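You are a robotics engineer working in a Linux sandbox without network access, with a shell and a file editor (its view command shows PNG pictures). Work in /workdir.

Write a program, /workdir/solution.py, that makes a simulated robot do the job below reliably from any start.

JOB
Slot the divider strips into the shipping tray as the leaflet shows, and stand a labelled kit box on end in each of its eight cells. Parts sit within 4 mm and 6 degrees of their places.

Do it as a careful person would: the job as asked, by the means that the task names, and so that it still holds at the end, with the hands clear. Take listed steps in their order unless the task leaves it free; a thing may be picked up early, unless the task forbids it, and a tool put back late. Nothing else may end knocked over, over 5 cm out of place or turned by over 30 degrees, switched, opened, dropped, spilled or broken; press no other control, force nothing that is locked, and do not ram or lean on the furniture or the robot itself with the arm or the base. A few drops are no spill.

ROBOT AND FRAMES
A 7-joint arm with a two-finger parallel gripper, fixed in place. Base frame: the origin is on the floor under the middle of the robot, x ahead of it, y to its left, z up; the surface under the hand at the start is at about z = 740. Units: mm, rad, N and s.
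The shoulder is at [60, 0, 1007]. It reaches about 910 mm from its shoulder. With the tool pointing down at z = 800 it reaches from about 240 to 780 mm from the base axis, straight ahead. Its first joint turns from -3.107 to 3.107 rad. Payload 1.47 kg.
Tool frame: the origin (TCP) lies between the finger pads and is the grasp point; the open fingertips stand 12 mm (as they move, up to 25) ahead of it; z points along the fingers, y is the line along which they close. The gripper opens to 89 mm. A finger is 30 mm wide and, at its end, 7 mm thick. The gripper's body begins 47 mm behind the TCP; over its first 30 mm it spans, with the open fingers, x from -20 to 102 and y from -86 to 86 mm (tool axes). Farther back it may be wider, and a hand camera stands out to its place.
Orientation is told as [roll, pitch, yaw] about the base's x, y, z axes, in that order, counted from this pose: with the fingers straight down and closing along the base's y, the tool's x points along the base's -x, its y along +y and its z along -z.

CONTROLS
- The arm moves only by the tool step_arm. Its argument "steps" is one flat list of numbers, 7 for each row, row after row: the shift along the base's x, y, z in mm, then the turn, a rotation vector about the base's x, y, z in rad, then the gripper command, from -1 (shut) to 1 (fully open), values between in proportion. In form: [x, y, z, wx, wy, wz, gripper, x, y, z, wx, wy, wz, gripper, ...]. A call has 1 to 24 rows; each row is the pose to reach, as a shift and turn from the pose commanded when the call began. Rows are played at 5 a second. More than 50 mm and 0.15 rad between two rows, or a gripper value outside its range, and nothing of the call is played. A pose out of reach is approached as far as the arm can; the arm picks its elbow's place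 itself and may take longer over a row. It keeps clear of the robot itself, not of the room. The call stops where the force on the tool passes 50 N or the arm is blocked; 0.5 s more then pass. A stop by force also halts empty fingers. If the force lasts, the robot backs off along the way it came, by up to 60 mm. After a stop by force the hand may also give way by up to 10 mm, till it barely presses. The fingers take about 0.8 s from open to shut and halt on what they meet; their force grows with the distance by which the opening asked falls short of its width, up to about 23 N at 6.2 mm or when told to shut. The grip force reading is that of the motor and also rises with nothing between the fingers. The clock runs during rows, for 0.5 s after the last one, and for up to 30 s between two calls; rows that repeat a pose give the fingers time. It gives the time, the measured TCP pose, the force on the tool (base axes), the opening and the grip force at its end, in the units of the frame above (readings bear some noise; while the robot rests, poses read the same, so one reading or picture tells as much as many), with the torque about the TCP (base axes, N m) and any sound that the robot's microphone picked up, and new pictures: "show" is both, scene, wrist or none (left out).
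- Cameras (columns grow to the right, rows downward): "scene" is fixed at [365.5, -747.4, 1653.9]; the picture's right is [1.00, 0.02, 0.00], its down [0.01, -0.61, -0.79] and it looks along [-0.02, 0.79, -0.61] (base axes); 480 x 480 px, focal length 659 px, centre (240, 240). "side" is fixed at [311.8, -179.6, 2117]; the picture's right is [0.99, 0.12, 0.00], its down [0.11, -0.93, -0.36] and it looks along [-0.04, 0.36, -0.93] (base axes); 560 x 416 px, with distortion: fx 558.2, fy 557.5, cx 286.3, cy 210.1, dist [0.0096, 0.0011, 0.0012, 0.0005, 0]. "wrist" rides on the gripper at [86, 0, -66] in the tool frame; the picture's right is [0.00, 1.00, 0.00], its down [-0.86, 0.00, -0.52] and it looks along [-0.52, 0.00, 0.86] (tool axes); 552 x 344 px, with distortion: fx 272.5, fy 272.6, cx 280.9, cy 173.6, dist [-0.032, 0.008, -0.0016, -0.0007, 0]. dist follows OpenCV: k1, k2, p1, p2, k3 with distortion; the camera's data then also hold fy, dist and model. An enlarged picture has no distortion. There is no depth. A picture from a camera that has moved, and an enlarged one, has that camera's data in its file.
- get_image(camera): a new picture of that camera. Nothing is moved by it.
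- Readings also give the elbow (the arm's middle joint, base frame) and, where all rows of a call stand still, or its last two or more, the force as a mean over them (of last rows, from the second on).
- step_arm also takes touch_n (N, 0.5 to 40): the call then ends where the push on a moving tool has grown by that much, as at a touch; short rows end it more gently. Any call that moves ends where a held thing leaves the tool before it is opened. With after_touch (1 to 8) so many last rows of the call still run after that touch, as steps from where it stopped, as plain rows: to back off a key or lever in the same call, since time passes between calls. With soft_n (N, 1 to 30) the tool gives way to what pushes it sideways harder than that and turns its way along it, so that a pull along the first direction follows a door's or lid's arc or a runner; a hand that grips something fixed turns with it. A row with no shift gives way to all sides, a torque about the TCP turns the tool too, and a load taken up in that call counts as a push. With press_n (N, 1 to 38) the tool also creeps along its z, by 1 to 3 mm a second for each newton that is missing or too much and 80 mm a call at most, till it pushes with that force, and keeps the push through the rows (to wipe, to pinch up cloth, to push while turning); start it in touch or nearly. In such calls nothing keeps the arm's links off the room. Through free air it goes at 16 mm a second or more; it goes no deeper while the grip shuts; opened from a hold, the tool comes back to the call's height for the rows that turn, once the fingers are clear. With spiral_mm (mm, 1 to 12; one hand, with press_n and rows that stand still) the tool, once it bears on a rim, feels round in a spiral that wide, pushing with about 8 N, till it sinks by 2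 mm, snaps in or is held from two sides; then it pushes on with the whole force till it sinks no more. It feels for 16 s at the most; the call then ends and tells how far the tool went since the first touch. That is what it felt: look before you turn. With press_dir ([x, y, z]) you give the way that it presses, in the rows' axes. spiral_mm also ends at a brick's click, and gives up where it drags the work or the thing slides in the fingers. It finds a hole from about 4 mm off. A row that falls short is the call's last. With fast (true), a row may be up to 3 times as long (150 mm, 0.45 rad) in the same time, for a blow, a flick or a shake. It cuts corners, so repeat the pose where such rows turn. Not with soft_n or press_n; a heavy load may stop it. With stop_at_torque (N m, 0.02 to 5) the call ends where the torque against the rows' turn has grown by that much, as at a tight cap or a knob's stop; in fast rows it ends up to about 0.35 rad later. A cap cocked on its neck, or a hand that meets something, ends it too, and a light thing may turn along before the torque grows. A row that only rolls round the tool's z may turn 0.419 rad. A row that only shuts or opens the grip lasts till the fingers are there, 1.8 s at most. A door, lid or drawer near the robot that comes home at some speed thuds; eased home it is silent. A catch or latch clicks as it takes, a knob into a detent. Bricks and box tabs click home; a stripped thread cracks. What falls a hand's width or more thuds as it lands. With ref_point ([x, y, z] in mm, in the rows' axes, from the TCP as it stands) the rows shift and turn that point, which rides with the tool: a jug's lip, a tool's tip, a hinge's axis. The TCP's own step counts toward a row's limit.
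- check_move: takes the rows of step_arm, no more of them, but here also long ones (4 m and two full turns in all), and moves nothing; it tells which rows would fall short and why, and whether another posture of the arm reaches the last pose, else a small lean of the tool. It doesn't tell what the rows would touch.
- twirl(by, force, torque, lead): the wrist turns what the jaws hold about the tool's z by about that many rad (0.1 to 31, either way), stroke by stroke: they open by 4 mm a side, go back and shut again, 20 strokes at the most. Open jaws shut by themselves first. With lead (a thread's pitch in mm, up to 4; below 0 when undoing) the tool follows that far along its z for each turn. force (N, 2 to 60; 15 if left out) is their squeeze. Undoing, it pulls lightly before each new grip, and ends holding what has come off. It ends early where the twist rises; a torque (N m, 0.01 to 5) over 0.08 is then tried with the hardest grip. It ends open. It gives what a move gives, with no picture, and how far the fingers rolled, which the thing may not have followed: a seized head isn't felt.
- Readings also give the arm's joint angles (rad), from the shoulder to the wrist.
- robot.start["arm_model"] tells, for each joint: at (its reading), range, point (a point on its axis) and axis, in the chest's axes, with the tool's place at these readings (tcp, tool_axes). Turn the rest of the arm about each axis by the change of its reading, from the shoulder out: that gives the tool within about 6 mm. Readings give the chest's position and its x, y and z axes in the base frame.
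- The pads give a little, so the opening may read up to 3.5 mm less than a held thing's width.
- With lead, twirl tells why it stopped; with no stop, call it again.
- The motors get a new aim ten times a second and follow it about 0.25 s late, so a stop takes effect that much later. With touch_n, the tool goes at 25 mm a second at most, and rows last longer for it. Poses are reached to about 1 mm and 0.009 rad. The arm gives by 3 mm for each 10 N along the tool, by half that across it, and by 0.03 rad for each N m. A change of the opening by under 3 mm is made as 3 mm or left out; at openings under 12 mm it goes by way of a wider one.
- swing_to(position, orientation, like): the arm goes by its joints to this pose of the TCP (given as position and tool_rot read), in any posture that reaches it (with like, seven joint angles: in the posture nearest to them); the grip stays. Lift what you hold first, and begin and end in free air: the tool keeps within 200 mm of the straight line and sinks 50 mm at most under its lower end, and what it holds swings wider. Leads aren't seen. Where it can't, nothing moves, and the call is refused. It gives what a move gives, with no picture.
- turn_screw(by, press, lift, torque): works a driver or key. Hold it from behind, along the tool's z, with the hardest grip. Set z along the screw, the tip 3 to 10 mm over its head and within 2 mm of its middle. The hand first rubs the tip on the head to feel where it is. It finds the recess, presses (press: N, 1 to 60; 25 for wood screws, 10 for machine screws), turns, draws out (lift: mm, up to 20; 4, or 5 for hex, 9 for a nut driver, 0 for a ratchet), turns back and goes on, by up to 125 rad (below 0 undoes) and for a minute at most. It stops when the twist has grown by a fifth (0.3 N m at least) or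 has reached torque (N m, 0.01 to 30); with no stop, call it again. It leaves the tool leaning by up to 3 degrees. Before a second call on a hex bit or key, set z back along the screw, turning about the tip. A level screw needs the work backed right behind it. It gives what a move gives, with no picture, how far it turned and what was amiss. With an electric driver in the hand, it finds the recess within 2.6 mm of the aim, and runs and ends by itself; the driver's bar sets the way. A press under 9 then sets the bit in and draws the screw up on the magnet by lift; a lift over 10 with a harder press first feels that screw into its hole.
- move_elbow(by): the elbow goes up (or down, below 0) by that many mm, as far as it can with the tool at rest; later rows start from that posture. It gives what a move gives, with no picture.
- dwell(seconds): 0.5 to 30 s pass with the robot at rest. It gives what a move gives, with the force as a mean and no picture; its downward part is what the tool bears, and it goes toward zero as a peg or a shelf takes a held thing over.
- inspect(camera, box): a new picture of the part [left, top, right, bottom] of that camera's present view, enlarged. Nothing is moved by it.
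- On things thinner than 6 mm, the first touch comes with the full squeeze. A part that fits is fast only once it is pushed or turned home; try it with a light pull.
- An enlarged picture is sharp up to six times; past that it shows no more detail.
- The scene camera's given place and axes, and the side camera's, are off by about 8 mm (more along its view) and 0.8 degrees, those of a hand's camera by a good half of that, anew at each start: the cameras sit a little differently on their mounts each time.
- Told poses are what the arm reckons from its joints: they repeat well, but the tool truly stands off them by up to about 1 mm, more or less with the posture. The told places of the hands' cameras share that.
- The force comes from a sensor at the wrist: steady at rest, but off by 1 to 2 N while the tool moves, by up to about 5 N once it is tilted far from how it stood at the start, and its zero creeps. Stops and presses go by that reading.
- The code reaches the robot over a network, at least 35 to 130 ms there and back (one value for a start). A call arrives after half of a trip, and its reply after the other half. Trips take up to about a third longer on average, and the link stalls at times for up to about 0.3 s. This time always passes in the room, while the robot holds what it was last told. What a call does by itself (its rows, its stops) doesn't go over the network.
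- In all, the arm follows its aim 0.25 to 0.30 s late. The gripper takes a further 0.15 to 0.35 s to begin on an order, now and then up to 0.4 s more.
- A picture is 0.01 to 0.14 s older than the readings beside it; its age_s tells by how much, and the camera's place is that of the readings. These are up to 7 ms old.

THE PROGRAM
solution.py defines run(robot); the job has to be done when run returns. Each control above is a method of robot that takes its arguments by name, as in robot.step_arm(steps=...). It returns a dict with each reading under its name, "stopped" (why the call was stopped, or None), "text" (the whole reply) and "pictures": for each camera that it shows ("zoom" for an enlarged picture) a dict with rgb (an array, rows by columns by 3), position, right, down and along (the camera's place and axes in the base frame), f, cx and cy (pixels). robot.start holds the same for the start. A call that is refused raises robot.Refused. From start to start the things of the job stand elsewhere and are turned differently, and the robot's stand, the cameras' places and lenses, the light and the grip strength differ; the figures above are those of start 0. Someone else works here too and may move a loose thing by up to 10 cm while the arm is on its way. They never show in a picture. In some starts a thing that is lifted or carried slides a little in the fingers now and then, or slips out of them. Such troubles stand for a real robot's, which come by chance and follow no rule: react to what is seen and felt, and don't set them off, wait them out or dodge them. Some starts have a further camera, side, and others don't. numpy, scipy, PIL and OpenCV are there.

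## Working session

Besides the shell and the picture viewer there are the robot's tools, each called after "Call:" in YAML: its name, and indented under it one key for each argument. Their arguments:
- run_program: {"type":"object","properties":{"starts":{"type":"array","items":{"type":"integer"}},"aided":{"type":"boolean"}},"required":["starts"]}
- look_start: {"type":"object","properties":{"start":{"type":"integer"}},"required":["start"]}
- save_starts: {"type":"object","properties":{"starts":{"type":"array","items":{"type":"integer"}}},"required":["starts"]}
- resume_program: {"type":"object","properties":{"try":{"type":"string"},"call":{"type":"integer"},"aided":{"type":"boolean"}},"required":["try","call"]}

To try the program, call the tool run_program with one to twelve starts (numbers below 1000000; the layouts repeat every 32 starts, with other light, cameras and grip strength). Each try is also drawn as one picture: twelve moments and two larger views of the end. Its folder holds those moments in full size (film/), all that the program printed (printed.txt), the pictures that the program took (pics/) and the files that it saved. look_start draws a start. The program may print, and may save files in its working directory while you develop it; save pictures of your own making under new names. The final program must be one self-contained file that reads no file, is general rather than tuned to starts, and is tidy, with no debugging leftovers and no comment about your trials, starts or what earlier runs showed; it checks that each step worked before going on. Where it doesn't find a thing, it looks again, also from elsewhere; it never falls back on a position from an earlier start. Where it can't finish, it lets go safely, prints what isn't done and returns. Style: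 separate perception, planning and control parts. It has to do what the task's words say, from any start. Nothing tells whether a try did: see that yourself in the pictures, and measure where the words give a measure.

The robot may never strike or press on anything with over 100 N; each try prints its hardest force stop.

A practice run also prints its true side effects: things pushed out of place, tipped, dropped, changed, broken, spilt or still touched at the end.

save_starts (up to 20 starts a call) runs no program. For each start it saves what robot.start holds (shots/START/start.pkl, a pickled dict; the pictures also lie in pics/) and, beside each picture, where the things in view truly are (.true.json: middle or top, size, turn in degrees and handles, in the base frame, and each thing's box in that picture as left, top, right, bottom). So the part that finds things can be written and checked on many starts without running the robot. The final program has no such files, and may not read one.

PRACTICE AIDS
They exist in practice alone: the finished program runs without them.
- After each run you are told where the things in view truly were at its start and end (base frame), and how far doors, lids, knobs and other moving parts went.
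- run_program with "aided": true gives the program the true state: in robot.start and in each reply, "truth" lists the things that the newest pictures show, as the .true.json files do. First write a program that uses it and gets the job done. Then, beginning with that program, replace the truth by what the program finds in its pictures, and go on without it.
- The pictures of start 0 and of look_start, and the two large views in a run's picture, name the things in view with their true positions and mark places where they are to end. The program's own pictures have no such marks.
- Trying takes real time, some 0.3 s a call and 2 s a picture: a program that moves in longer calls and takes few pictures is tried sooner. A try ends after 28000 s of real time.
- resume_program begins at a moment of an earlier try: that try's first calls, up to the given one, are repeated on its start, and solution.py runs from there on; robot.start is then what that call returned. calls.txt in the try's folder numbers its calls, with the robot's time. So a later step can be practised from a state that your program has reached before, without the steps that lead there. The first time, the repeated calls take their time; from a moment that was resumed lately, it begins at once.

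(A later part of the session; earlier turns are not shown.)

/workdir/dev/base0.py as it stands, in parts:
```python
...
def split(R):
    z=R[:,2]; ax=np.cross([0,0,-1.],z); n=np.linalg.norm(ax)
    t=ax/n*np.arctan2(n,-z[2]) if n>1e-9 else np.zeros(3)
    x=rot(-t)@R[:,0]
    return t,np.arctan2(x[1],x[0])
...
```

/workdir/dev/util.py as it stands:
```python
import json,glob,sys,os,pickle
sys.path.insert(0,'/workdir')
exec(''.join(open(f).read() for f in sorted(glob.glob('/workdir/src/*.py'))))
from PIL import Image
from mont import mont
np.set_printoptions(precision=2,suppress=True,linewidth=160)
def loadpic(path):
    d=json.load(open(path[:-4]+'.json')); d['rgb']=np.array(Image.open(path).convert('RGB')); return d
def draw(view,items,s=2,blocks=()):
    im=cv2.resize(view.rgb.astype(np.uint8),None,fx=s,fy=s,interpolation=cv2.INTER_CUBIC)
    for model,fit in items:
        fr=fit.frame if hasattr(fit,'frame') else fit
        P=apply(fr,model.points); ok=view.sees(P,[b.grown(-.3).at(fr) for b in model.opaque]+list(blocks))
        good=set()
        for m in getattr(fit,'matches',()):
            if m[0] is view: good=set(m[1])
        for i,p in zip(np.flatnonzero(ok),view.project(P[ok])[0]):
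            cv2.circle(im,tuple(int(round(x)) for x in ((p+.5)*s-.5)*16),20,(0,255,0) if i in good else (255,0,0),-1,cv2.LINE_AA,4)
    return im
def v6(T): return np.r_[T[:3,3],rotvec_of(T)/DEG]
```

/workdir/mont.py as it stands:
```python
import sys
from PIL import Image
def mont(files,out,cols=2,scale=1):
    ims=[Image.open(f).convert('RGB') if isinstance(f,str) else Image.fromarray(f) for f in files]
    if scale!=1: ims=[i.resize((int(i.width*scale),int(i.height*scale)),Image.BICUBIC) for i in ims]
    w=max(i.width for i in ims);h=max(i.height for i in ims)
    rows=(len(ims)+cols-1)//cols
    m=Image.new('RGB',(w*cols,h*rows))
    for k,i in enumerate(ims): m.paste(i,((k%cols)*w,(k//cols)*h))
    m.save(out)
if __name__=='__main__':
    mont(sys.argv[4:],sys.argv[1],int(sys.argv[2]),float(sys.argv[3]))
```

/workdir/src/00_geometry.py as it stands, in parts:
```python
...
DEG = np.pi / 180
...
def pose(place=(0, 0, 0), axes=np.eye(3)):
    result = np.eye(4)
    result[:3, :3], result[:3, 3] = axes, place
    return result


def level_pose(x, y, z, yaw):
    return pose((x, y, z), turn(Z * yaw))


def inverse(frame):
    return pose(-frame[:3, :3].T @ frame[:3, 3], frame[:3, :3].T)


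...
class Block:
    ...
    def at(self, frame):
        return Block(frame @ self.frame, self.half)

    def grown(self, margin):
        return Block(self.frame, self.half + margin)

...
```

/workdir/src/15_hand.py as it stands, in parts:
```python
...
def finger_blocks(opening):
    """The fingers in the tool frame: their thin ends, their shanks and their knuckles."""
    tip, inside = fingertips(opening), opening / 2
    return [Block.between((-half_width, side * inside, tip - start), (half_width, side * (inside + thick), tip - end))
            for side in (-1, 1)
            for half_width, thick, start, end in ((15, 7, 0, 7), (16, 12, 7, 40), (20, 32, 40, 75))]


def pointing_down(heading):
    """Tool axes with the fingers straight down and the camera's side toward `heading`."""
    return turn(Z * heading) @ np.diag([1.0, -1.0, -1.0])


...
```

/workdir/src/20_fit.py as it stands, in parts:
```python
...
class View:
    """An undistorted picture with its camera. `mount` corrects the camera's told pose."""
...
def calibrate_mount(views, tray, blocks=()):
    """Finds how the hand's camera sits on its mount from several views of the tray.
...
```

Call:
run_program:
  starts: [0,2,3,4,5,6,7,8,9,11,13,16]
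  aided: true

```text
start 0: the program ran to its end; ended at 52 s after 48 calls; force stops 0; side effects: none; picture: runs/006_start0/film.png
truly, at the start (base frame, mm): shipping tray middle [355.0, 355.0, 775.0], turned -45.0 degrees; white divider strip middle [497.0, 24.0, 789.0], turned -26.0 degrees; beige divider strip middle [523.0, 78.0, 789.0], turned -26.0 degrees; beige divider strip middle [549.0, 132.0, 789.0], turned -26.0 degrees; beige divider strip middle [575.0, 186.0, 789.0], turned -26.0 degrees; labelled kit box middle [132.0, 364.0, 815.0], turned -38.0 degrees; labelled kit box middle [184.0, 471.0, 815.0], turned -47.0 degrees; labelled kit box middle [233.0, 534.0, 815.0], turned -44.0 degrees; labelled kit box middle [325.0, 629.0, 815.0], turned -72.0 degrees; labelled kit box middle [13.0, 532.0, 815.0], turned -51.0 degrees; labelled kit box middle [53.0, 587.0, 815.0], turned -47.0 degrees; labelled kit box middle [125.0, 631.0, 815.0], turned -59.0 degrees; labelled kit box middle [210.0, 713.0, 815.0], turned -64.0 degrees
truly, at the end (base frame, mm): shipping tray middle [355.0, 355.0, 775.0], turned -45.0 degrees; white divider strip middle [497.0, 24.0, 789.0], turned -26.0 degrees; beige divider strip middle [523.0, 78.0, 789.0], turned -26.0 degrees; beige divider strip middle [549.0, 132.0, 789.0], turned -26.0 degrees; beige divider strip middle [575.0, 186.0, 789.0], turned -26.0 degrees; labelled kit box middle [132.0, 364.0, 815.0], turned -38.0 degrees; labelled kit box middle [184.0, 471.0, 815.0], turned -47.0 degrees; labelled kit box middle [233.0, 534.0, 815.0], turned -44.0 degrees; labelled kit box middle [325.0, 629.0, 815.0], turned -72.0 degrees; labelled kit box middle [13.0, 532.0, 815.0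], turned -51.0 degrees; labelled kit box middle [53.0, 587.0, 815.0], turned -47.0 degrees; labelled kit box middle [125.0, 631.0, 815.0], turned -59.0 degrees; labelled kit box middle [210.0, 713.0, 815.0], turned -64.0 degrees

start 2: the program ran to its end; ended at 11 s after 10 calls; force stops 0; side effects: none; picture: runs/006_start2/film.png
truly, at the start (base frame, mm): shipping tray middle [390.0, 395.0, 775.0], turned -43.0 degrees; white divider strip middle [525.0, 53.0, 789.0], turned -34.0 degrees; beige divider strip middle [558.0, 103.0, 789.0], turned -34.0 degrees; beige divider strip middle [591.0, 153.0, 789.0], turned -34.0 degrees; beige divider strip middle [624.0, 203.0, 789.0], turned -34.0 degrees; labelled kit box middle [151.0, 404.0, 815.0], turned -62.0 degrees; labelled kit box middle [190.0, 477.0, 815.0], turned -55.0 degrees; labelled kit box middle [244.0, 540.0, 815.0], turned -23.0 degrees; labelled kit box middle [328.0, 627.0, 815.0], turned -17.0 degrees; labelled kit box middle [42.0, 538.0, 815.0], turned -26.0 degrees; labelled kit box middle [101.0, 611.0, 815.0], turned -54.0 degrees; labelled kit box middle [160.0, 654.0, 815.0], turned -46.0 degrees; labelled kit box middle [267.0, 763.0, 815.0], turned -23.0 degrees; strip holder middle [574.0, 128.0, 751.0], turned -34.0 degrees
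truly, at the end (base frame, mm): shipping tray middle [390.0, 395.0, 775.0], turned -43.0 degrees; white divider strip middle [525.0, 53.0, 789.0], turned -34.0 degrees; beige divider strip middle [558.0, 103.0, 789.0], turned -34.0 degrees; beige divider strip middle [591.0, 153.0, 789.0], turned -34.0 degrees; beige divider strip middle [624.0, 203.0, 789.0], turned -34.0 degrees; labelled kit box middle [151.0, 404.0, 815.0], turned -62.0 degrees; labelled kit box middle [190.0, 477.0, 815.0], turned -55.0 degrees; labelled kit box middle [244.0, 540.0, 815.0], turned -23.0 degrees; labelled kit box middle [328.0, 627.0, 815.0], turned -17.0 degrees; labelled kit box middle [42.0, 538.0, 815.0], turned -26.0 degrees; labelled kit box middle [101.0, 611.0, 815.0], turned -54.0 degrees; labelled kit box middle [160.0, 654.0, 815.0], turned -46.0 degrees; labelled kit box middle [267.0, 763.0, 815.0], turned -23.0 degrees; leaflet middle [642.0, 477.0, 873.0], turned -44.0 degrees

start 3: the program ran to its end; ended at 52 s after 48 calls; force stops 0; side effects: none; picture: runs/006_start3/film.png
truly, at the start (base frame, mm): shipping tray middle [482.0, 255.0, 775.0], turned -29.0 degrees; white divider strip middle [624.0, 14.0, 789.0], turned -51.0 degrees; beige divider strip middle [671.0, 52.0, 789.0], turned -51.0 degrees; beige divider strip middle [718.0, 89.0, 789.0], turned -51.0 degrees; beige divider strip middle [764.0, 127.0, 789.0], turned -51.0 degrees; labelled kit box middle [255.0, 332.0, 815.0], turned -35.0 degrees; labelled kit box middle [295.0, 399.0, 815.0], turned -45.0 degrees; labelled kit box middle [360.0, 440.0, 815.0], turned -47.0 degrees; labelled kit box middle [444.0, 516.0, 815.0], turned -34.0 degrees;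 labelled kit box middle [126.0, 463.0, 815.0], turned -32.0 degrees; labelled kit box middle [229.0, 502.0, 815.0], turned -45.0 degrees; labelled kit box middle [284.0, 553.0, 815.0], turned -43.0 degrees; labelled kit box middle [398.0, 677.0, 815.0], turned -62.0 degrees
truly, at the end (base frame, mm): shipping tray middle [482.0, 255.0, 775.0], turned -29.0 degrees; white divider strip middle [624.0, 14.0, 789.0], turned -51.0 degrees; beige divider strip middle [671.0, 52.0, 789.0], turned -51.0 degrees; beige divider strip middle [718.0, 89.0, 789.0], turned -51.0 degrees; beige divider strip middle [764.0, 127.0, 789.0], turned -51.0 degrees; labelled kit box middle [255.0, 332.0, 815.0], turned -35.0 degrees; labelled kit box middle [295.0, 399.0, 815.0], turned -45.0 degrees; labelled kit box middle [360.0, 440.0, 815.0], turned -47.0 degrees; labelled kit box middle [444.0, 516.0, 815.0], turned -34.0 degrees; labelled kit box middle [126.0, 463.0, 815.0], turned -32.0 degrees; labelled kit box middle [229.0, 502.0, 815.0], turned -45.0 degrees; labelled kit box middle [284.0, 553.0, 815.0], turned -43.0 degrees; labelled kit box middle [398.0, 677.0, 815.0], turned -62.0 degrees

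start 4: the program ran to its end; ended at 59 s after 48 calls; force stops 0; side effects: none; picture: runs/006_start4/film.png
truly, at the start (base frame, mm): shipping tray middle [470.0, 316.0, 775.0], turned -42.0 degrees; white divider strip middle [591.0, 72.0, 789.0], turned -56.0 degrees; beige divider strip middle [640.0, 106.0, 789.0], turned -56.0 degrees; beige divider strip middle [690.0, 139.0, 789.0], turned -56.0 degrees; beige divider strip middle [739.0, 173.0, 789.0], turned -56.0 degrees; labelled kit box middle [267.0, 412.0, 815.0], turned -43.0 degrees; labelled kit box middle [330.0, 449.0, 815.0], turned -32.0 degrees; labelled kit box middle [378.0, 503.0, 815.0], turned -42.0 degrees; labelled kit box middle [460.0, 586.0, 815.0], turned -55.0 degrees; labelled kit box middle [144.0, 526.0, 815.0], turned -27.0 degrees; labelled kit box middle [204.0, 575.0, 815.0], turned -51.0 degrees; labelled kit box middle [280.0, 644.0, 815.0], turned -46.0 degrees; labelled kit box middle [354.0, 683.0, 815.0], turned 141.0 degrees
truly, at the end (base frame, mm): shipping tray middle [470.0, 316.0, 775.0], turned -42.0 degrees; white divider strip middle [591.0, 72.0, 789.0], turned -56.0 degrees; beige divider strip middle [640.0, 106.0, 789.0], turned -56.0 degrees; beige divider strip middle [690.0, 139.0, 789.0], turned -56.0 degrees; beige divider strip middle [739.0, 173.0, 789.0], turned -56.0 degrees; labelled kit box middle [267.0, 412.0, 815.0], turned -43.0 degrees; labelled kit box middle [330.0, 449.0, 815.0], turned -32.0 degrees; labelled kit box middle [378.0, 503.0, 815.0], turned -42.0 degrees; labelled kit box middle [460.0, 586.0, 815.0], turned -55.0 degrees; labelled kit box middle [144.0, 526.0, 815.0], turned -27.0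 degrees; labelled kit box middle [204.0, 575.0, 815.0], turned -51.0 degrees; labelled kit box middle [280.0, 644.0, 815.0], turned -46.0 degrees; labelled kit box middle [354.0, 683.0, 815.0], turned 141.0 degrees

start 5: the program ran to its end; ended at 56 s after 47 calls; force stops 0; side effects: none; picture: runs/006_start5/film.png
truly, at the start (base frame, mm): shipping tray middle [475.0, 311.0, 775.0], turned -52.0 degrees; white divider strip middle [647.0, 4.0, 789.0], turned -23.0 degrees; beige divider strip middle [671.0, 59.0, 789.0], turned -23.0 degrees; beige divider strip middle [695.0, 114.0, 789.0], turned -23.0 degrees; beige divider strip middle [718.0, 169.0, 789.0], turned -23.0 degrees; labelled kit box middle [225.0, 351.0, 815.0], turned -33.0 degrees; labelled kit box middle [293.0, 419.0, 815.0], turned -32.0 degrees; labelled kit box middle [344.0, 481.0, 815.0], turned -50.0 degrees; labelled kit box middle [398.0, 530.0, 815.0], turned -30.0 degrees; labelled kit box middle [144.0, 455.0, 815.0], turned -54.0 degrees; labelled kit box middle [207.0, 502.0, 815.0], turned -38.0 degrees; labelled kit box middle [217.0, 622.0, 815.0], turned -44.0 degrees; labelled kit box middle [395.0, 669.0, 815.0], turned -67.0 degrees
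truly, at the end (base frame, mm): shipping tray middle [475.0, 311.0, 775.0], turned -52.0 degrees; white divider strip middle [647.0, 4.0, 789.0], turned -23.0 degrees; beige divider strip middle [671.0, 59.0, 789.0], turned -23.0 degrees; beige divider strip middle [695.0, 114.0, 789.0], turned -23.0 degrees; beige divider strip middle [718.0, 169.0, 789.0], turned -23.0 degrees; labelled kit box middle [225.0, 351.0, 815.0], turned -33.0 degrees; labelled kit box middle [293.0, 419.0, 815.0], turned -32.0 degrees; labelled kit box middle [344.0, 481.0, 815.0], turned -50.0 degrees; labelled kit box middle [398.0, 530.0, 815.0], turned -30.0 degrees; labelled kit box middle [144.0, 455.0, 815.0], turned -54.0 degrees; labelled kit box middle [207.0, 502.0, 815.0], turned -38.0 degrees; labelled kit box middle [217.0, 622.0, 815.0], turned -44.0 degrees; labelled kit box middle [395.0, 669.0, 815.0], turned -67.0 degrees; leaflet middle [720.0, 409.0, 873.0], turned -45.0 degrees

start 6: the program ran to its end; ended at 75 s after 51 calls; force stops 0; side effects: none; picture: runs/006_start6/film.png
truly, at the start (base frame, mm): shipping tray middle [536.0, 257.0, 775.0], turned -47.0 degrees; white divider strip middle [607.0, -2.0, 789.0], turned -67.0 degrees; beige divider strip middle [662.0, 22.0, 789.0], turned -67.0 degrees; beige divider strip middle [717.0, 45.0, 789.0], turned -67.0 degrees; beige divider strip middle [772.0, 69.0, 789.0], turned -67.0 degrees; labelled kit box middle [299.0, 322.0, 815.0], turned -40.0 degrees; labelled kit box middle [362.0, 365.0, 815.0], turned -41.0 degrees; labelled kit box middle [409.0, 429.0, 815.0], turned -43.0 degrees; labelled kit box middle [558.0, 485.0, 815.0], turned -59.0 degrees; labelled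 kit box middle [167.0, 399.0, 815.0], turned -51.0 degrees; labelled kit box middle [232.0, 457.0, 815.0], turned -32.0 degrees; labelled kit box middle [292.0, 531.0, 815.0], turned -60.0 degrees; labelled kit box middle [394.0, 620.0, 815.0], turned 18.0 degrees; strip holder middle [689.0, 34.0, 751.0], turned -67.0 degrees
truly, at the end (base frame, mm): shipping tray middle [536.0, 257.0, 775.0], turned -47.0 degrees; white divider strip middle [607.0, -2.0, 789.0], turned -67.0 degrees; beige divider strip middle [662.0, 22.0, 789.0], turned -67.0 degrees; beige divider strip middle [717.0, 45.0, 789.0], turned -67.0 degrees; beige divider strip middle [772.0, 69.0, 789.0], turned -67.0 degrees; labelled kit box middle [299.0, 322.0, 815.0], turned -40.0 degrees; labelled kit box middle [362.0, 365.0, 815.0], turned -41.0 degrees; labelled kit box middle [409.0, 429.0, 815.0], turned -43.0 degrees; labelled kit box middle [558.0, 485.0, 815.0], turned -59.0 degrees; labelled kit box middle [167.0, 399.0, 815.0], turned -51.0 degrees; labelled kit box middle [232.0, 457.0, 815.0], turned -32.0 degrees; labelled kit box middle [292.0, 531.0, 815.0], turned -60.0 degrees; labelled kit box middle [394.0, 620.0, 815.0], turned 18.0 degrees

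start 7: the program ran to its end; ended at 62 s after 48 calls; force stops 0; side effects: none; picture: runs/006_start7/film.png
truly, at the start (base frame, mm): shipping tray middle [450.0, 303.0, 775.0], turned -46.0 degrees; white divider strip middle [593.0, 3.0, 789.0], turned -51.0 degrees; beige divider strip middle [640.0, 41.0, 789.0], turned -51.0 degrees; beige divider strip middle [686.0, 79.0, 789.0], turned -51.0 degrees; beige divider strip middle [733.0, 116.0, 789.0], turned -51.0 degrees; labelled kit box middle [211.0, 355.0, 815.0], turned -45.0 degrees; labelled kit box middle [264.0, 432.0, 815.0], turned -44.0 degrees; labelled kit box middle [337.0, 460.0, 815.0], turned -36.0 degrees; labelled kit box middle [423.0, 574.0, 815.0], turned -31.0 degrees; labelled kit box middle [115.0, 465.0, 815.0], turned -26.0 degrees; labelled kit box middle [188.0, 527.0, 815.0], turned -45.0 degrees; labelled kit box middle [253.0, 596.0, 815.0], turned -52.0 degrees; labelled kit box middle [346.0, 683.0, 815.0], turned 45.0 degrees; strip holder middle [663.0, 60.0, 751.0], turned -51.0 degrees; leaflet middle [711.0, 399.0, 873.0], turned -45.0 degrees
truly, at the end (base frame, mm): shipping tray middle [450.0, 303.0, 775.0], turned -46.0 degrees; white divider strip middle [593.0, 3.0, 789.0], turned -51.0 degrees; beige divider strip middle [640.0, 41.0, 789.0], turned -51.0 degrees; beige divider strip middle [686.0, 79.0, 789.0], turned -51.0 degrees; beige divider strip middle [733.0, 116.0, 789.0], turned -51.0 degrees; labelled kit box middle [211.0, 355.0, 815.0], turned -45.0 degrees; labelled kit box middle [264.0, 432.0, 815.0], turned -44.0 degrees; labelled kit box middle [337.0, 460.0, 815.0], turned -36.0 degrees; labelled kit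 box middle [423.0, 574.0, 815.0], turned -31.0 degrees; labelled kit box middle [115.0, 465.0, 815.0], turned -26.0 degrees; labelled kit box middle [188.0, 527.0, 815.0], turned -45.0 degrees; labelled kit box middle [253.0, 596.0, 815.0], turned -52.0 degrees; labelled kit box middle [346.0, 683.0, 815.0], turned 45.0 degrees

start 8: the program ran to its end; ended at 54 s after 47 calls; force stops 0; side effects: none; picture: runs/006_start8/film.png
truly, at the start (base frame, mm): shipping tray middle [537.0, 337.0, 775.0], turned -44.0 degrees; white divider strip middle [597.0, 57.0, 789.0], turned -55.0 degrees; beige divider strip middle [646.0, 91.0, 789.0], turned -55.0 degrees; beige divider strip middle [695.0, 125.0, 789.0], turned -55.0 degrees; beige divider strip middle [745.0, 159.0, 789.0], turned -55.0 degrees; labelled kit box middle [279.0, 360.0, 815.0], turned -49.0 degrees; labelled kit box middle [346.0, 411.0, 815.0], turned -32.0 degrees; labelled kit box middle [406.0, 478.0, 815.0], turned -34.0 degrees; labelled kit box middle [475.0, 563.0, 815.0], turned -19.0 degrees; labelled kit box middle [192.0, 487.0, 815.0], turned -58.0 degrees; labelled kit box middle [234.0, 558.0, 815.0], turned -47.0 degrees; labelled kit box middle [297.0, 594.0, 815.0], turned -51.0 degrees; labelled kit box middle [442.0, 708.0, 815.0], turned -76.0 degrees
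truly, at the end (base frame, mm): shipping tray middle [537.0, 337.0, 775.0], turned -44.0 degrees; white divider strip middle [597.0, 57.0, 789.0], turned -55.0 degrees; beige divider strip middle [646.0, 91.0, 789.0], turned -55.0 degrees; beige divider strip middle [695.0, 125.0, 789.0], turned -55.0 degrees; beige divider strip middle [745.0, 159.0, 789.0], turned -55.0 degrees; labelled kit box middle [279.0, 360.0, 815.0], turned -49.0 degrees; labelled kit box middle [346.0, 411.0, 815.0], turned -32.0 degrees; labelled kit box middle [406.0, 478.0, 815.0], turned -34.0 degrees; labelled kit box middle [475.0, 563.0, 815.0], turned -19.0 degrees; labelled kit box middle [192.0, 487.0, 815.0], turned -58.0 degrees; labelled kit box middle [234.0, 558.0, 815.0], turned -47.0 degrees; labelled kit box middle [297.0, 594.0, 815.0], turned -51.0 degrees; labelled kit box middle [442.0, 708.0, 815.0], turned -76.0 degrees

start 9: the program ran to its end; ended at 59 s after 48 calls; force stops 0; side effects: none; picture: runs/006_start9/film.png
truly, at the start (base frame, mm): shipping tray middle [495.0, 270.0, 775.0], turned -47.0 degrees; white divider strip middle [647.0, -30.0, 789.0], turned -15.0 degrees; beige divider strip middle [663.0, 28.0, 789.0], turned -15.0 degrees; beige divider strip middle [678.0, 85.0, 789.0], turned -15.0 degrees; beige divider strip middle [694.0, 143.0, 789.0], turned -15.0 degrees; labelled kit box middle [233.0, 321.0, 815.0], turned -38.0 degrees; labelled kit box middle [333.0, 390.0, 815.0], turned -42.0 degrees; labelled kit box middle [378.0, 457.0, 815.0], turned -49.0 degrees; labelled kit box middle [476.0, 538.0, 815.0], turned -55.0 degrees; labelled kit box middle [153.0, 443.0, 815.0], turned -20.0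 degrees; labelled kit box middle [213.0, 502.0, 815.0], turned -51.0 degrees; labelled kit box middle [322.0, 569.0, 815.0], turned -28.0 degrees; labelled kit box middle [378.0, 677.0, 815.0], turned 160.0 degrees
truly, at the end (base frame, mm): shipping tray middle [495.0, 270.0, 775.0], turned -47.0 degrees; white divider strip middle [647.0, -30.0, 789.0], turned -15.0 degrees; beige divider strip middle [663.0, 28.0, 789.0], turned -15.0 degrees; beige divider strip middle [678.0, 85.0, 789.0], turned -15.0 degrees; beige divider strip middle [694.0, 143.0, 789.0], turned -15.0 degrees; labelled kit box middle [233.0, 321.0, 815.0], turned -38.0 degrees; labelled kit box middle [333.0, 390.0, 815.0], turned -42.0 degrees; labelled kit box middle [378.0, 457.0, 815.0], turned -49.0 degrees; labelled kit box middle [476.0, 538.0, 815.0], turned -55.0 degrees; labelled kit box middle [153.0, 443.0, 815.0], turned -20.0 degrees; labelled kit box middle [213.0, 502.0, 815.0], turned -51.0 degrees; labelled kit box middle [322.0, 569.0, 815.0], turned -28.0 degrees; labelled kit box middle [378.0, 677.0, 815.0], turned 160.0 degrees

start 11: the program ran to its end; ended at 59 s after 48 calls; force stops 0; side effects: none; picture: runs/006_start11/film.png
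truly, at the start (base frame, mm): shipping tray middle [426.0, 284.0, 775.0], turned -45.0 degrees; white divider strip middle [513.0, 27.0, 789.0], turned -54.0 degrees; beige divider strip middle [561.0, 63.0, 789.0], turned -54.0 degrees; beige divider strip middle [610.0, 98.0, 789.0], turned -54.0 degrees; beige divider strip middle [658.0, 133.0, 789.0], turned -54.0 degrees; labelled kit box middle [202.0, 329.0, 815.0], turned -26.0 degrees; labelled kit box middle [245.0, 389.0, 815.0], turned -45.0 degrees; labelled kit box middle [301.0, 418.0, 815.0], turned -45.0 degrees; labelled kit box middle [422.0, 531.0, 815.0], turned -35.0 degrees; labelled kit box middle [83.0, 413.0, 815.0], turned -35.0 degrees; labelled kit box middle [113.0, 514.0, 815.0], turned -18.0 degrees; labelled kit box middle [211.0, 586.0, 815.0], turned -25.0 degrees; labelled kit box middle [368.0, 653.0, 815.0], turned -39.0 degrees
truly, at the end (base frame, mm): shipping tray middle [426.0, 284.0, 775.0], turned -45.0 degrees; white divider strip middle [513.0, 27.0, 789.0], turned -54.0 degrees; beige divider strip middle [561.0, 63.0, 789.0], turned -54.0 degrees; beige divider strip middle [610.0, 98.0, 789.0], turned -54.0 degrees; beige divider strip middle [658.0, 133.0, 789.0], turned -54.0 degrees; labelled kit box middle [202.0, 329.0, 815.0], turned -26.0 degrees; labelled kit box middle [245.0, 389.0, 815.0], turned -45.0 degrees; labelled kit box middle [301.0, 418.0, 815.0], turned -45.0 degrees; labelled kit box middle [422.0, 531.0, 815.0], turned -35.0 degrees; labelled kit box middle [83.0, 413.0, 815.0], turned -35.0 degrees; labelled kit box middle [113.0, 514.0, 815.0], turned -18.0 degrees; labelled kit box middle [211.0, 586.0, 815.0], turned -25.0 degrees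; labelled kit box middle [368.0, 653.0, 815.0], turned -39.0 degrees; leaflet middle [668.0, 364.0, 873.0], turned -46.0 degrees

start 13: the program ran to its end; ended at 60 s after 48 calls; force stops 0; side effects: none; picture: runs/006_start13/film.png
truly, at the start (base frame, mm): shipping tray middle [520.0, 214.0, 775.0], turned -42.0 degrees; white divider strip middle [653.0, -35.0, 789.0], turned -50.0 degrees; beige divider strip middle [699.0, 4.0, 789.0], turned -50.0 degrees; beige divider strip middle [745.0, 42.0, 789.0], turned -50.0 degrees; beige divider strip middle [791.0, 81.0, 789.0], turned -50.0 degrees; labelled kit box middle [294.0, 290.0, 815.0], turned -49.0 degrees; labelled kit box middle [345.0, 375.0, 815.0], turned -45.0 degrees; labelled kit box middle [407.0, 420.0, 815.0], turned -35.0 degrees; labelled kit box middle [518.0, 472.0, 815.0], turned -46.0 degrees; labelled kit box middle [207.0, 394.0, 815.0], turned -25.0 degrees; labelled kit box middle [260.0, 454.0, 815.0], turned -46.0 degrees; labelled kit box middle [276.0, 531.0, 815.0], turned -38.0 degrees; labelled kit box middle [491.0, 610.0, 815.0], turned 79.0 degrees
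truly, at the end (base frame, mm): shipping tray middle [520.0, 214.0, 775.0], turned -42.0 degrees; white divider strip middle [653.0, -35.0, 789.0], turned -50.0 degrees; beige divider strip middle [699.0, 4.0, 789.0], turned -50.0 degrees; beige divider strip middle [745.0, 42.0, 789.0], turned -50.0 degrees; beige divider strip middle [791.0, 81.0, 789.0], turned -50.0 degrees; labelled kit box middle [294.0, 290.0, 815.0], turned -49.0 degrees; labelled kit box middle [345.0, 375.0, 815.0], turned -45.0 degrees; labelled kit box middle [407.0, 420.0, 815.0], turned -35.0 degrees; labelled kit box middle [518.0, 472.0, 815.0], turned -46.0 degrees; labelled kit box middle [207.0, 394.0, 815.0], turned -25.0 degrees; labelled kit box middle [260.0, 454.0, 815.0], turned -46.0 degrees; labelled kit box middle [276.0, 531.0, 815.0], turned -38.0 degrees; labelled kit box middle [491.0, 610.0, 815.0], turned 79.0 degrees; leaflet middle [776.0, 324.0, 873.0], turned -46.0 degrees

start 16: the program ran to its end; ended at 61 s after 48 calls; force stops 0; side effects: none; picture: runs/006_start16/film.png
truly, at the start (base frame, mm): shipping tray middle [472.0, 348.0, 775.0], turned -45.0 degrees; white divider strip middle [670.0, 42.0, 789.0], turned -13.0 degrees; beige divider strip middle [684.0, 101.0, 789.0], turned -13.0 degrees; beige divider strip middle [698.0, 159.0, 789.0], turned -13.0 degrees; beige divider strip middle [711.0, 217.0, 789.0], turned -13.0 degrees; labelled kit box middle [234.0, 402.0, 815.0], turned -47.0 degrees; labelled kit box middle [292.0, 448.0, 815.0], turned -39.0 degrees; labelled kit box middle [354.0, 510.0, 815.0], turned -63.0 degrees; labelled kit box middle [503.0, 587.0, 815.0], turned -28.0 degrees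; labelled kit box middle [142.0, 505.0, 815.0], turned -41.0 degrees; labelled kit box middle [203.0, 565.0, 815.0], turned -55.0 degrees; labelled kit box middle [233.0, 636.0, 815.0], turned -51.0 degrees; labelled kit box middle [386.0, 689.0, 815.0], turned -33.0 degrees
truly, at the end (base frame, mm): shipping tray middle [472.0, 348.0, 775.0], turned -45.0 degrees; white divider strip middle [670.0, 42.0, 789.0], turned -13.0 degrees; beige divider strip middle [684.0, 101.0, 789.0], turned -13.0 degrees; beige divider strip middle [698.0, 159.0, 789.0], turned -13.0 degrees; beige divider strip middle [711.0, 217.0, 789.0], turned -13.0 degrees; labelled kit box middle [234.0, 402.0, 815.0], turned -47.0 degrees; labelled kit box middle [292.0, 448.0, 815.0], turned -39.0 degrees; labelled kit box middle [354.0, 510.0, 815.0], turned -63.0 degrees; labelled kit box middle [503.0, 587.0, 815.0], turned -28.0 degrees; labelled kit box middle [142.0, 505.0, 815.0], turned -41.0 degrees; labelled kit box middle [203.0, 565.0, 815.0], turned -55.0 degrees; labelled kit box middle [233.0, 636.0, 815.0], turned -51.0 degrees; labelled kit box middle [386.0, 689.0, 815.0], turned -33.0 degrees
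```

```bash
cd /workdir; ls runs/006_start0; grep -l CRASH runs/006_*/printed.txt; grep -B3 CRASH runs/006_start2/printed.txt | cut -c1-250; cat >> dev/util.py <<'EOF'
def loadrun(d):
    """list of (name,kw,reply) with rgb restored"""
    d=d if d.startswith('/') else '/workdir/runs/'+d
    log=pickle.load(open(glob.glob(d+'/**/log.pkl',recursive=True)[0],'rb'))
    files={}
    for f in sorted(glob.glob(d+'/pics/*.png'),key=lambda f:int(os.path.basename(f).split('_')[0])): files.setdefault(f[:-4].split('_')[-1],[]).append(f)
    for name,kw,rep in log:
        for cam,p in rep['pictures'].items():
            if files.get(cam):
                p['file']=files[cam].pop(0); p['rgb']=np.array(Image.open(p['file']).convert('RGB'))
    return log
def tool_of(rep): return pose(rep['position'],Rotation.from_euler('xyz',rep['tool_rot']).as_matrix()@pointing_down(np.pi))
def runviews(log,mount=np.eye(4)):
    V=[];last=None
    for k,(name,kw,rep) in enumerate(log):
        if name=='inspect':
            if kw['camera']!='wrist': continue
            v=View(rep['pictures']['zoom'],mount,[b.grown(1.5).at(tool_of(last)) for b in finger_blocks(last['opening'])])
            v.call=k; v.truth=rep.get('truth'); v.tool=tool_of(last); V.append(v)
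        elif 'position' in rep: last=rep
    return V
def truths(log):
    T={}
    for n,k,r in log:
        for t in r.get('truth',[]): T.setdefault((t['name'],tuple(t['centre'])),t)
    return list(T.values())
def tpose(t): return level_pose(*t['centre'][:2],t['foot_top_z'][0],t['yaw']*DEG)
EOF
cat > dev/t2.py <<'EOF'
from util import *
out={};ims=[]
for s in (0,3,4,5,6,7,8,9,11,13,16):
    log=loadrun(f'006_start{s}');V=runviews(log);TT=truths(log)
    T0=tpose([t for t in TT if 'tray' in t['name']][0]);T=T0
    for it in range(2): m,T,n,r=calibrate_mount(V[:11],T)
    J=np.array([r_['joint angles'] for n_,k,r_ in log if 'joint angles' in r_])
    print(s,n,v6(m),v6(inverse(T0)@T),round(np.std(r.fun[70:]),2),'minelbow',min(r_['elbow'][2] for n_,k,r_ in log if 'elbow' in r_),abs(J[:,6]).max())
    out[s]=(m,T)
    if s in (3,5,6): ims+=[V[i].rgb.astype(np.uint8) for i in ((1,4,16) if s!=5 else (5,2,16))]
pickle.dump(out,open('/workdir/dev/mounts006.pkl','wb'))
mont(ims,'/workdir/viz/a.png',3)
EOF
cd dev; python3 t2.py
```

```text
calls.txt
film
film.png
log.pkl
pics
printed.txt
solution.py
runs/006_start2/printed.txt
  #6 t8 [532.2, 262.1, 1056.4] [0.0, 0.302, -1.045] [0.4, -0.1, -0.1] 88.8 
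  #8 t10 [413.9, 408.7, 1057.3] [0.004, 0.297, -0.7] [-0.1, 0.4, 0.0] 88.8 
  #10 t11 [301.3, 475.5, 1056.9] [0.002, 0.298, -0.448] [0.1, 0.0, -0.1] 88.8  out of reach, approached as far as the arm can: row 4 (row 4: joint 1 at its end (1 is at the shoulder); short by 19.0 mm and 0.035 rad)
CRASH Traceback (most recent call last):
0 7 [-1.73  0.74 -0.51  0.01 -0.01  0.18] [-0.26 -0.4  -0.74  0.    0.   -0.05] 0.15 minelbow 1127.1 2.484
3 7 [ 0.11 -1.2  -1.58 -0.16  0.56 -0.37] [ 0.14 -0.38 -0.39  0.    0.    0.38] 0.18 minelbow 1122.1 2.477
4 7 [ 1.45 -2.09 -1.61 -0.19  0.04 -0.59] [ 0.9   1.33 -2.04  0.    0.    0.05] 0.16 minelbow 1124.0 2.388
5 7 [-2.88  0.16 10.64 -0.25 -0.43 -0.21] [0.1  0.49 0.38 0.   0.   0.14] 0.18 minelbow 1131.0 2.4
6 7 [-4.82 -2.3   9.53 -0.13  0.14 -0.44] [ 0.37  0.93 -0.46  0.    0.   -0.52] 0.17 minelbow 1130.0 3.065
7 8 [-2.9   0.69 -5.34  0.38  0.28 -0.05] [-0.79  1.   -1.91  0.    0.   -0.3 ] 0.14 minelbow 1108.3 2.564
8 8 [ 4.1  -6.58 -6.25  0.05 -0.22  0.2 ] [ 0.49  0.97 -2.87  0.    0.   -0.41] 0.16 minelbow 1126.1 2.41
9 7 [ 1.28  3.23 -6.13 -0.11 -0.08 -0.13] [-0.22 -0.45 -1.51  0.    0.   -0.37] 0.15 minelbow 1140.0 2.398
11 8 [-0.28 -0.02  4.11  0.19 -0.46 -0.09] [-0.32 -0.04 -1.11  0.    0.    0.06] 0.18 minelbow 1138.2 2.363
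13 7 [ 1.76 -0.16  1.79  0.14  0.15 -0.3 ] [-0.3   0.42  0.04  0.    0.    0.47] 0.18 minelbow 1112.9 2.421
16 7 [ 1.18  2.52  2.27  0.23 -0.17  0.24] [ 0.65  0.74 -0.13  0.    0.   -0.45] 0.18 minelbow 1103.8 2.52
```

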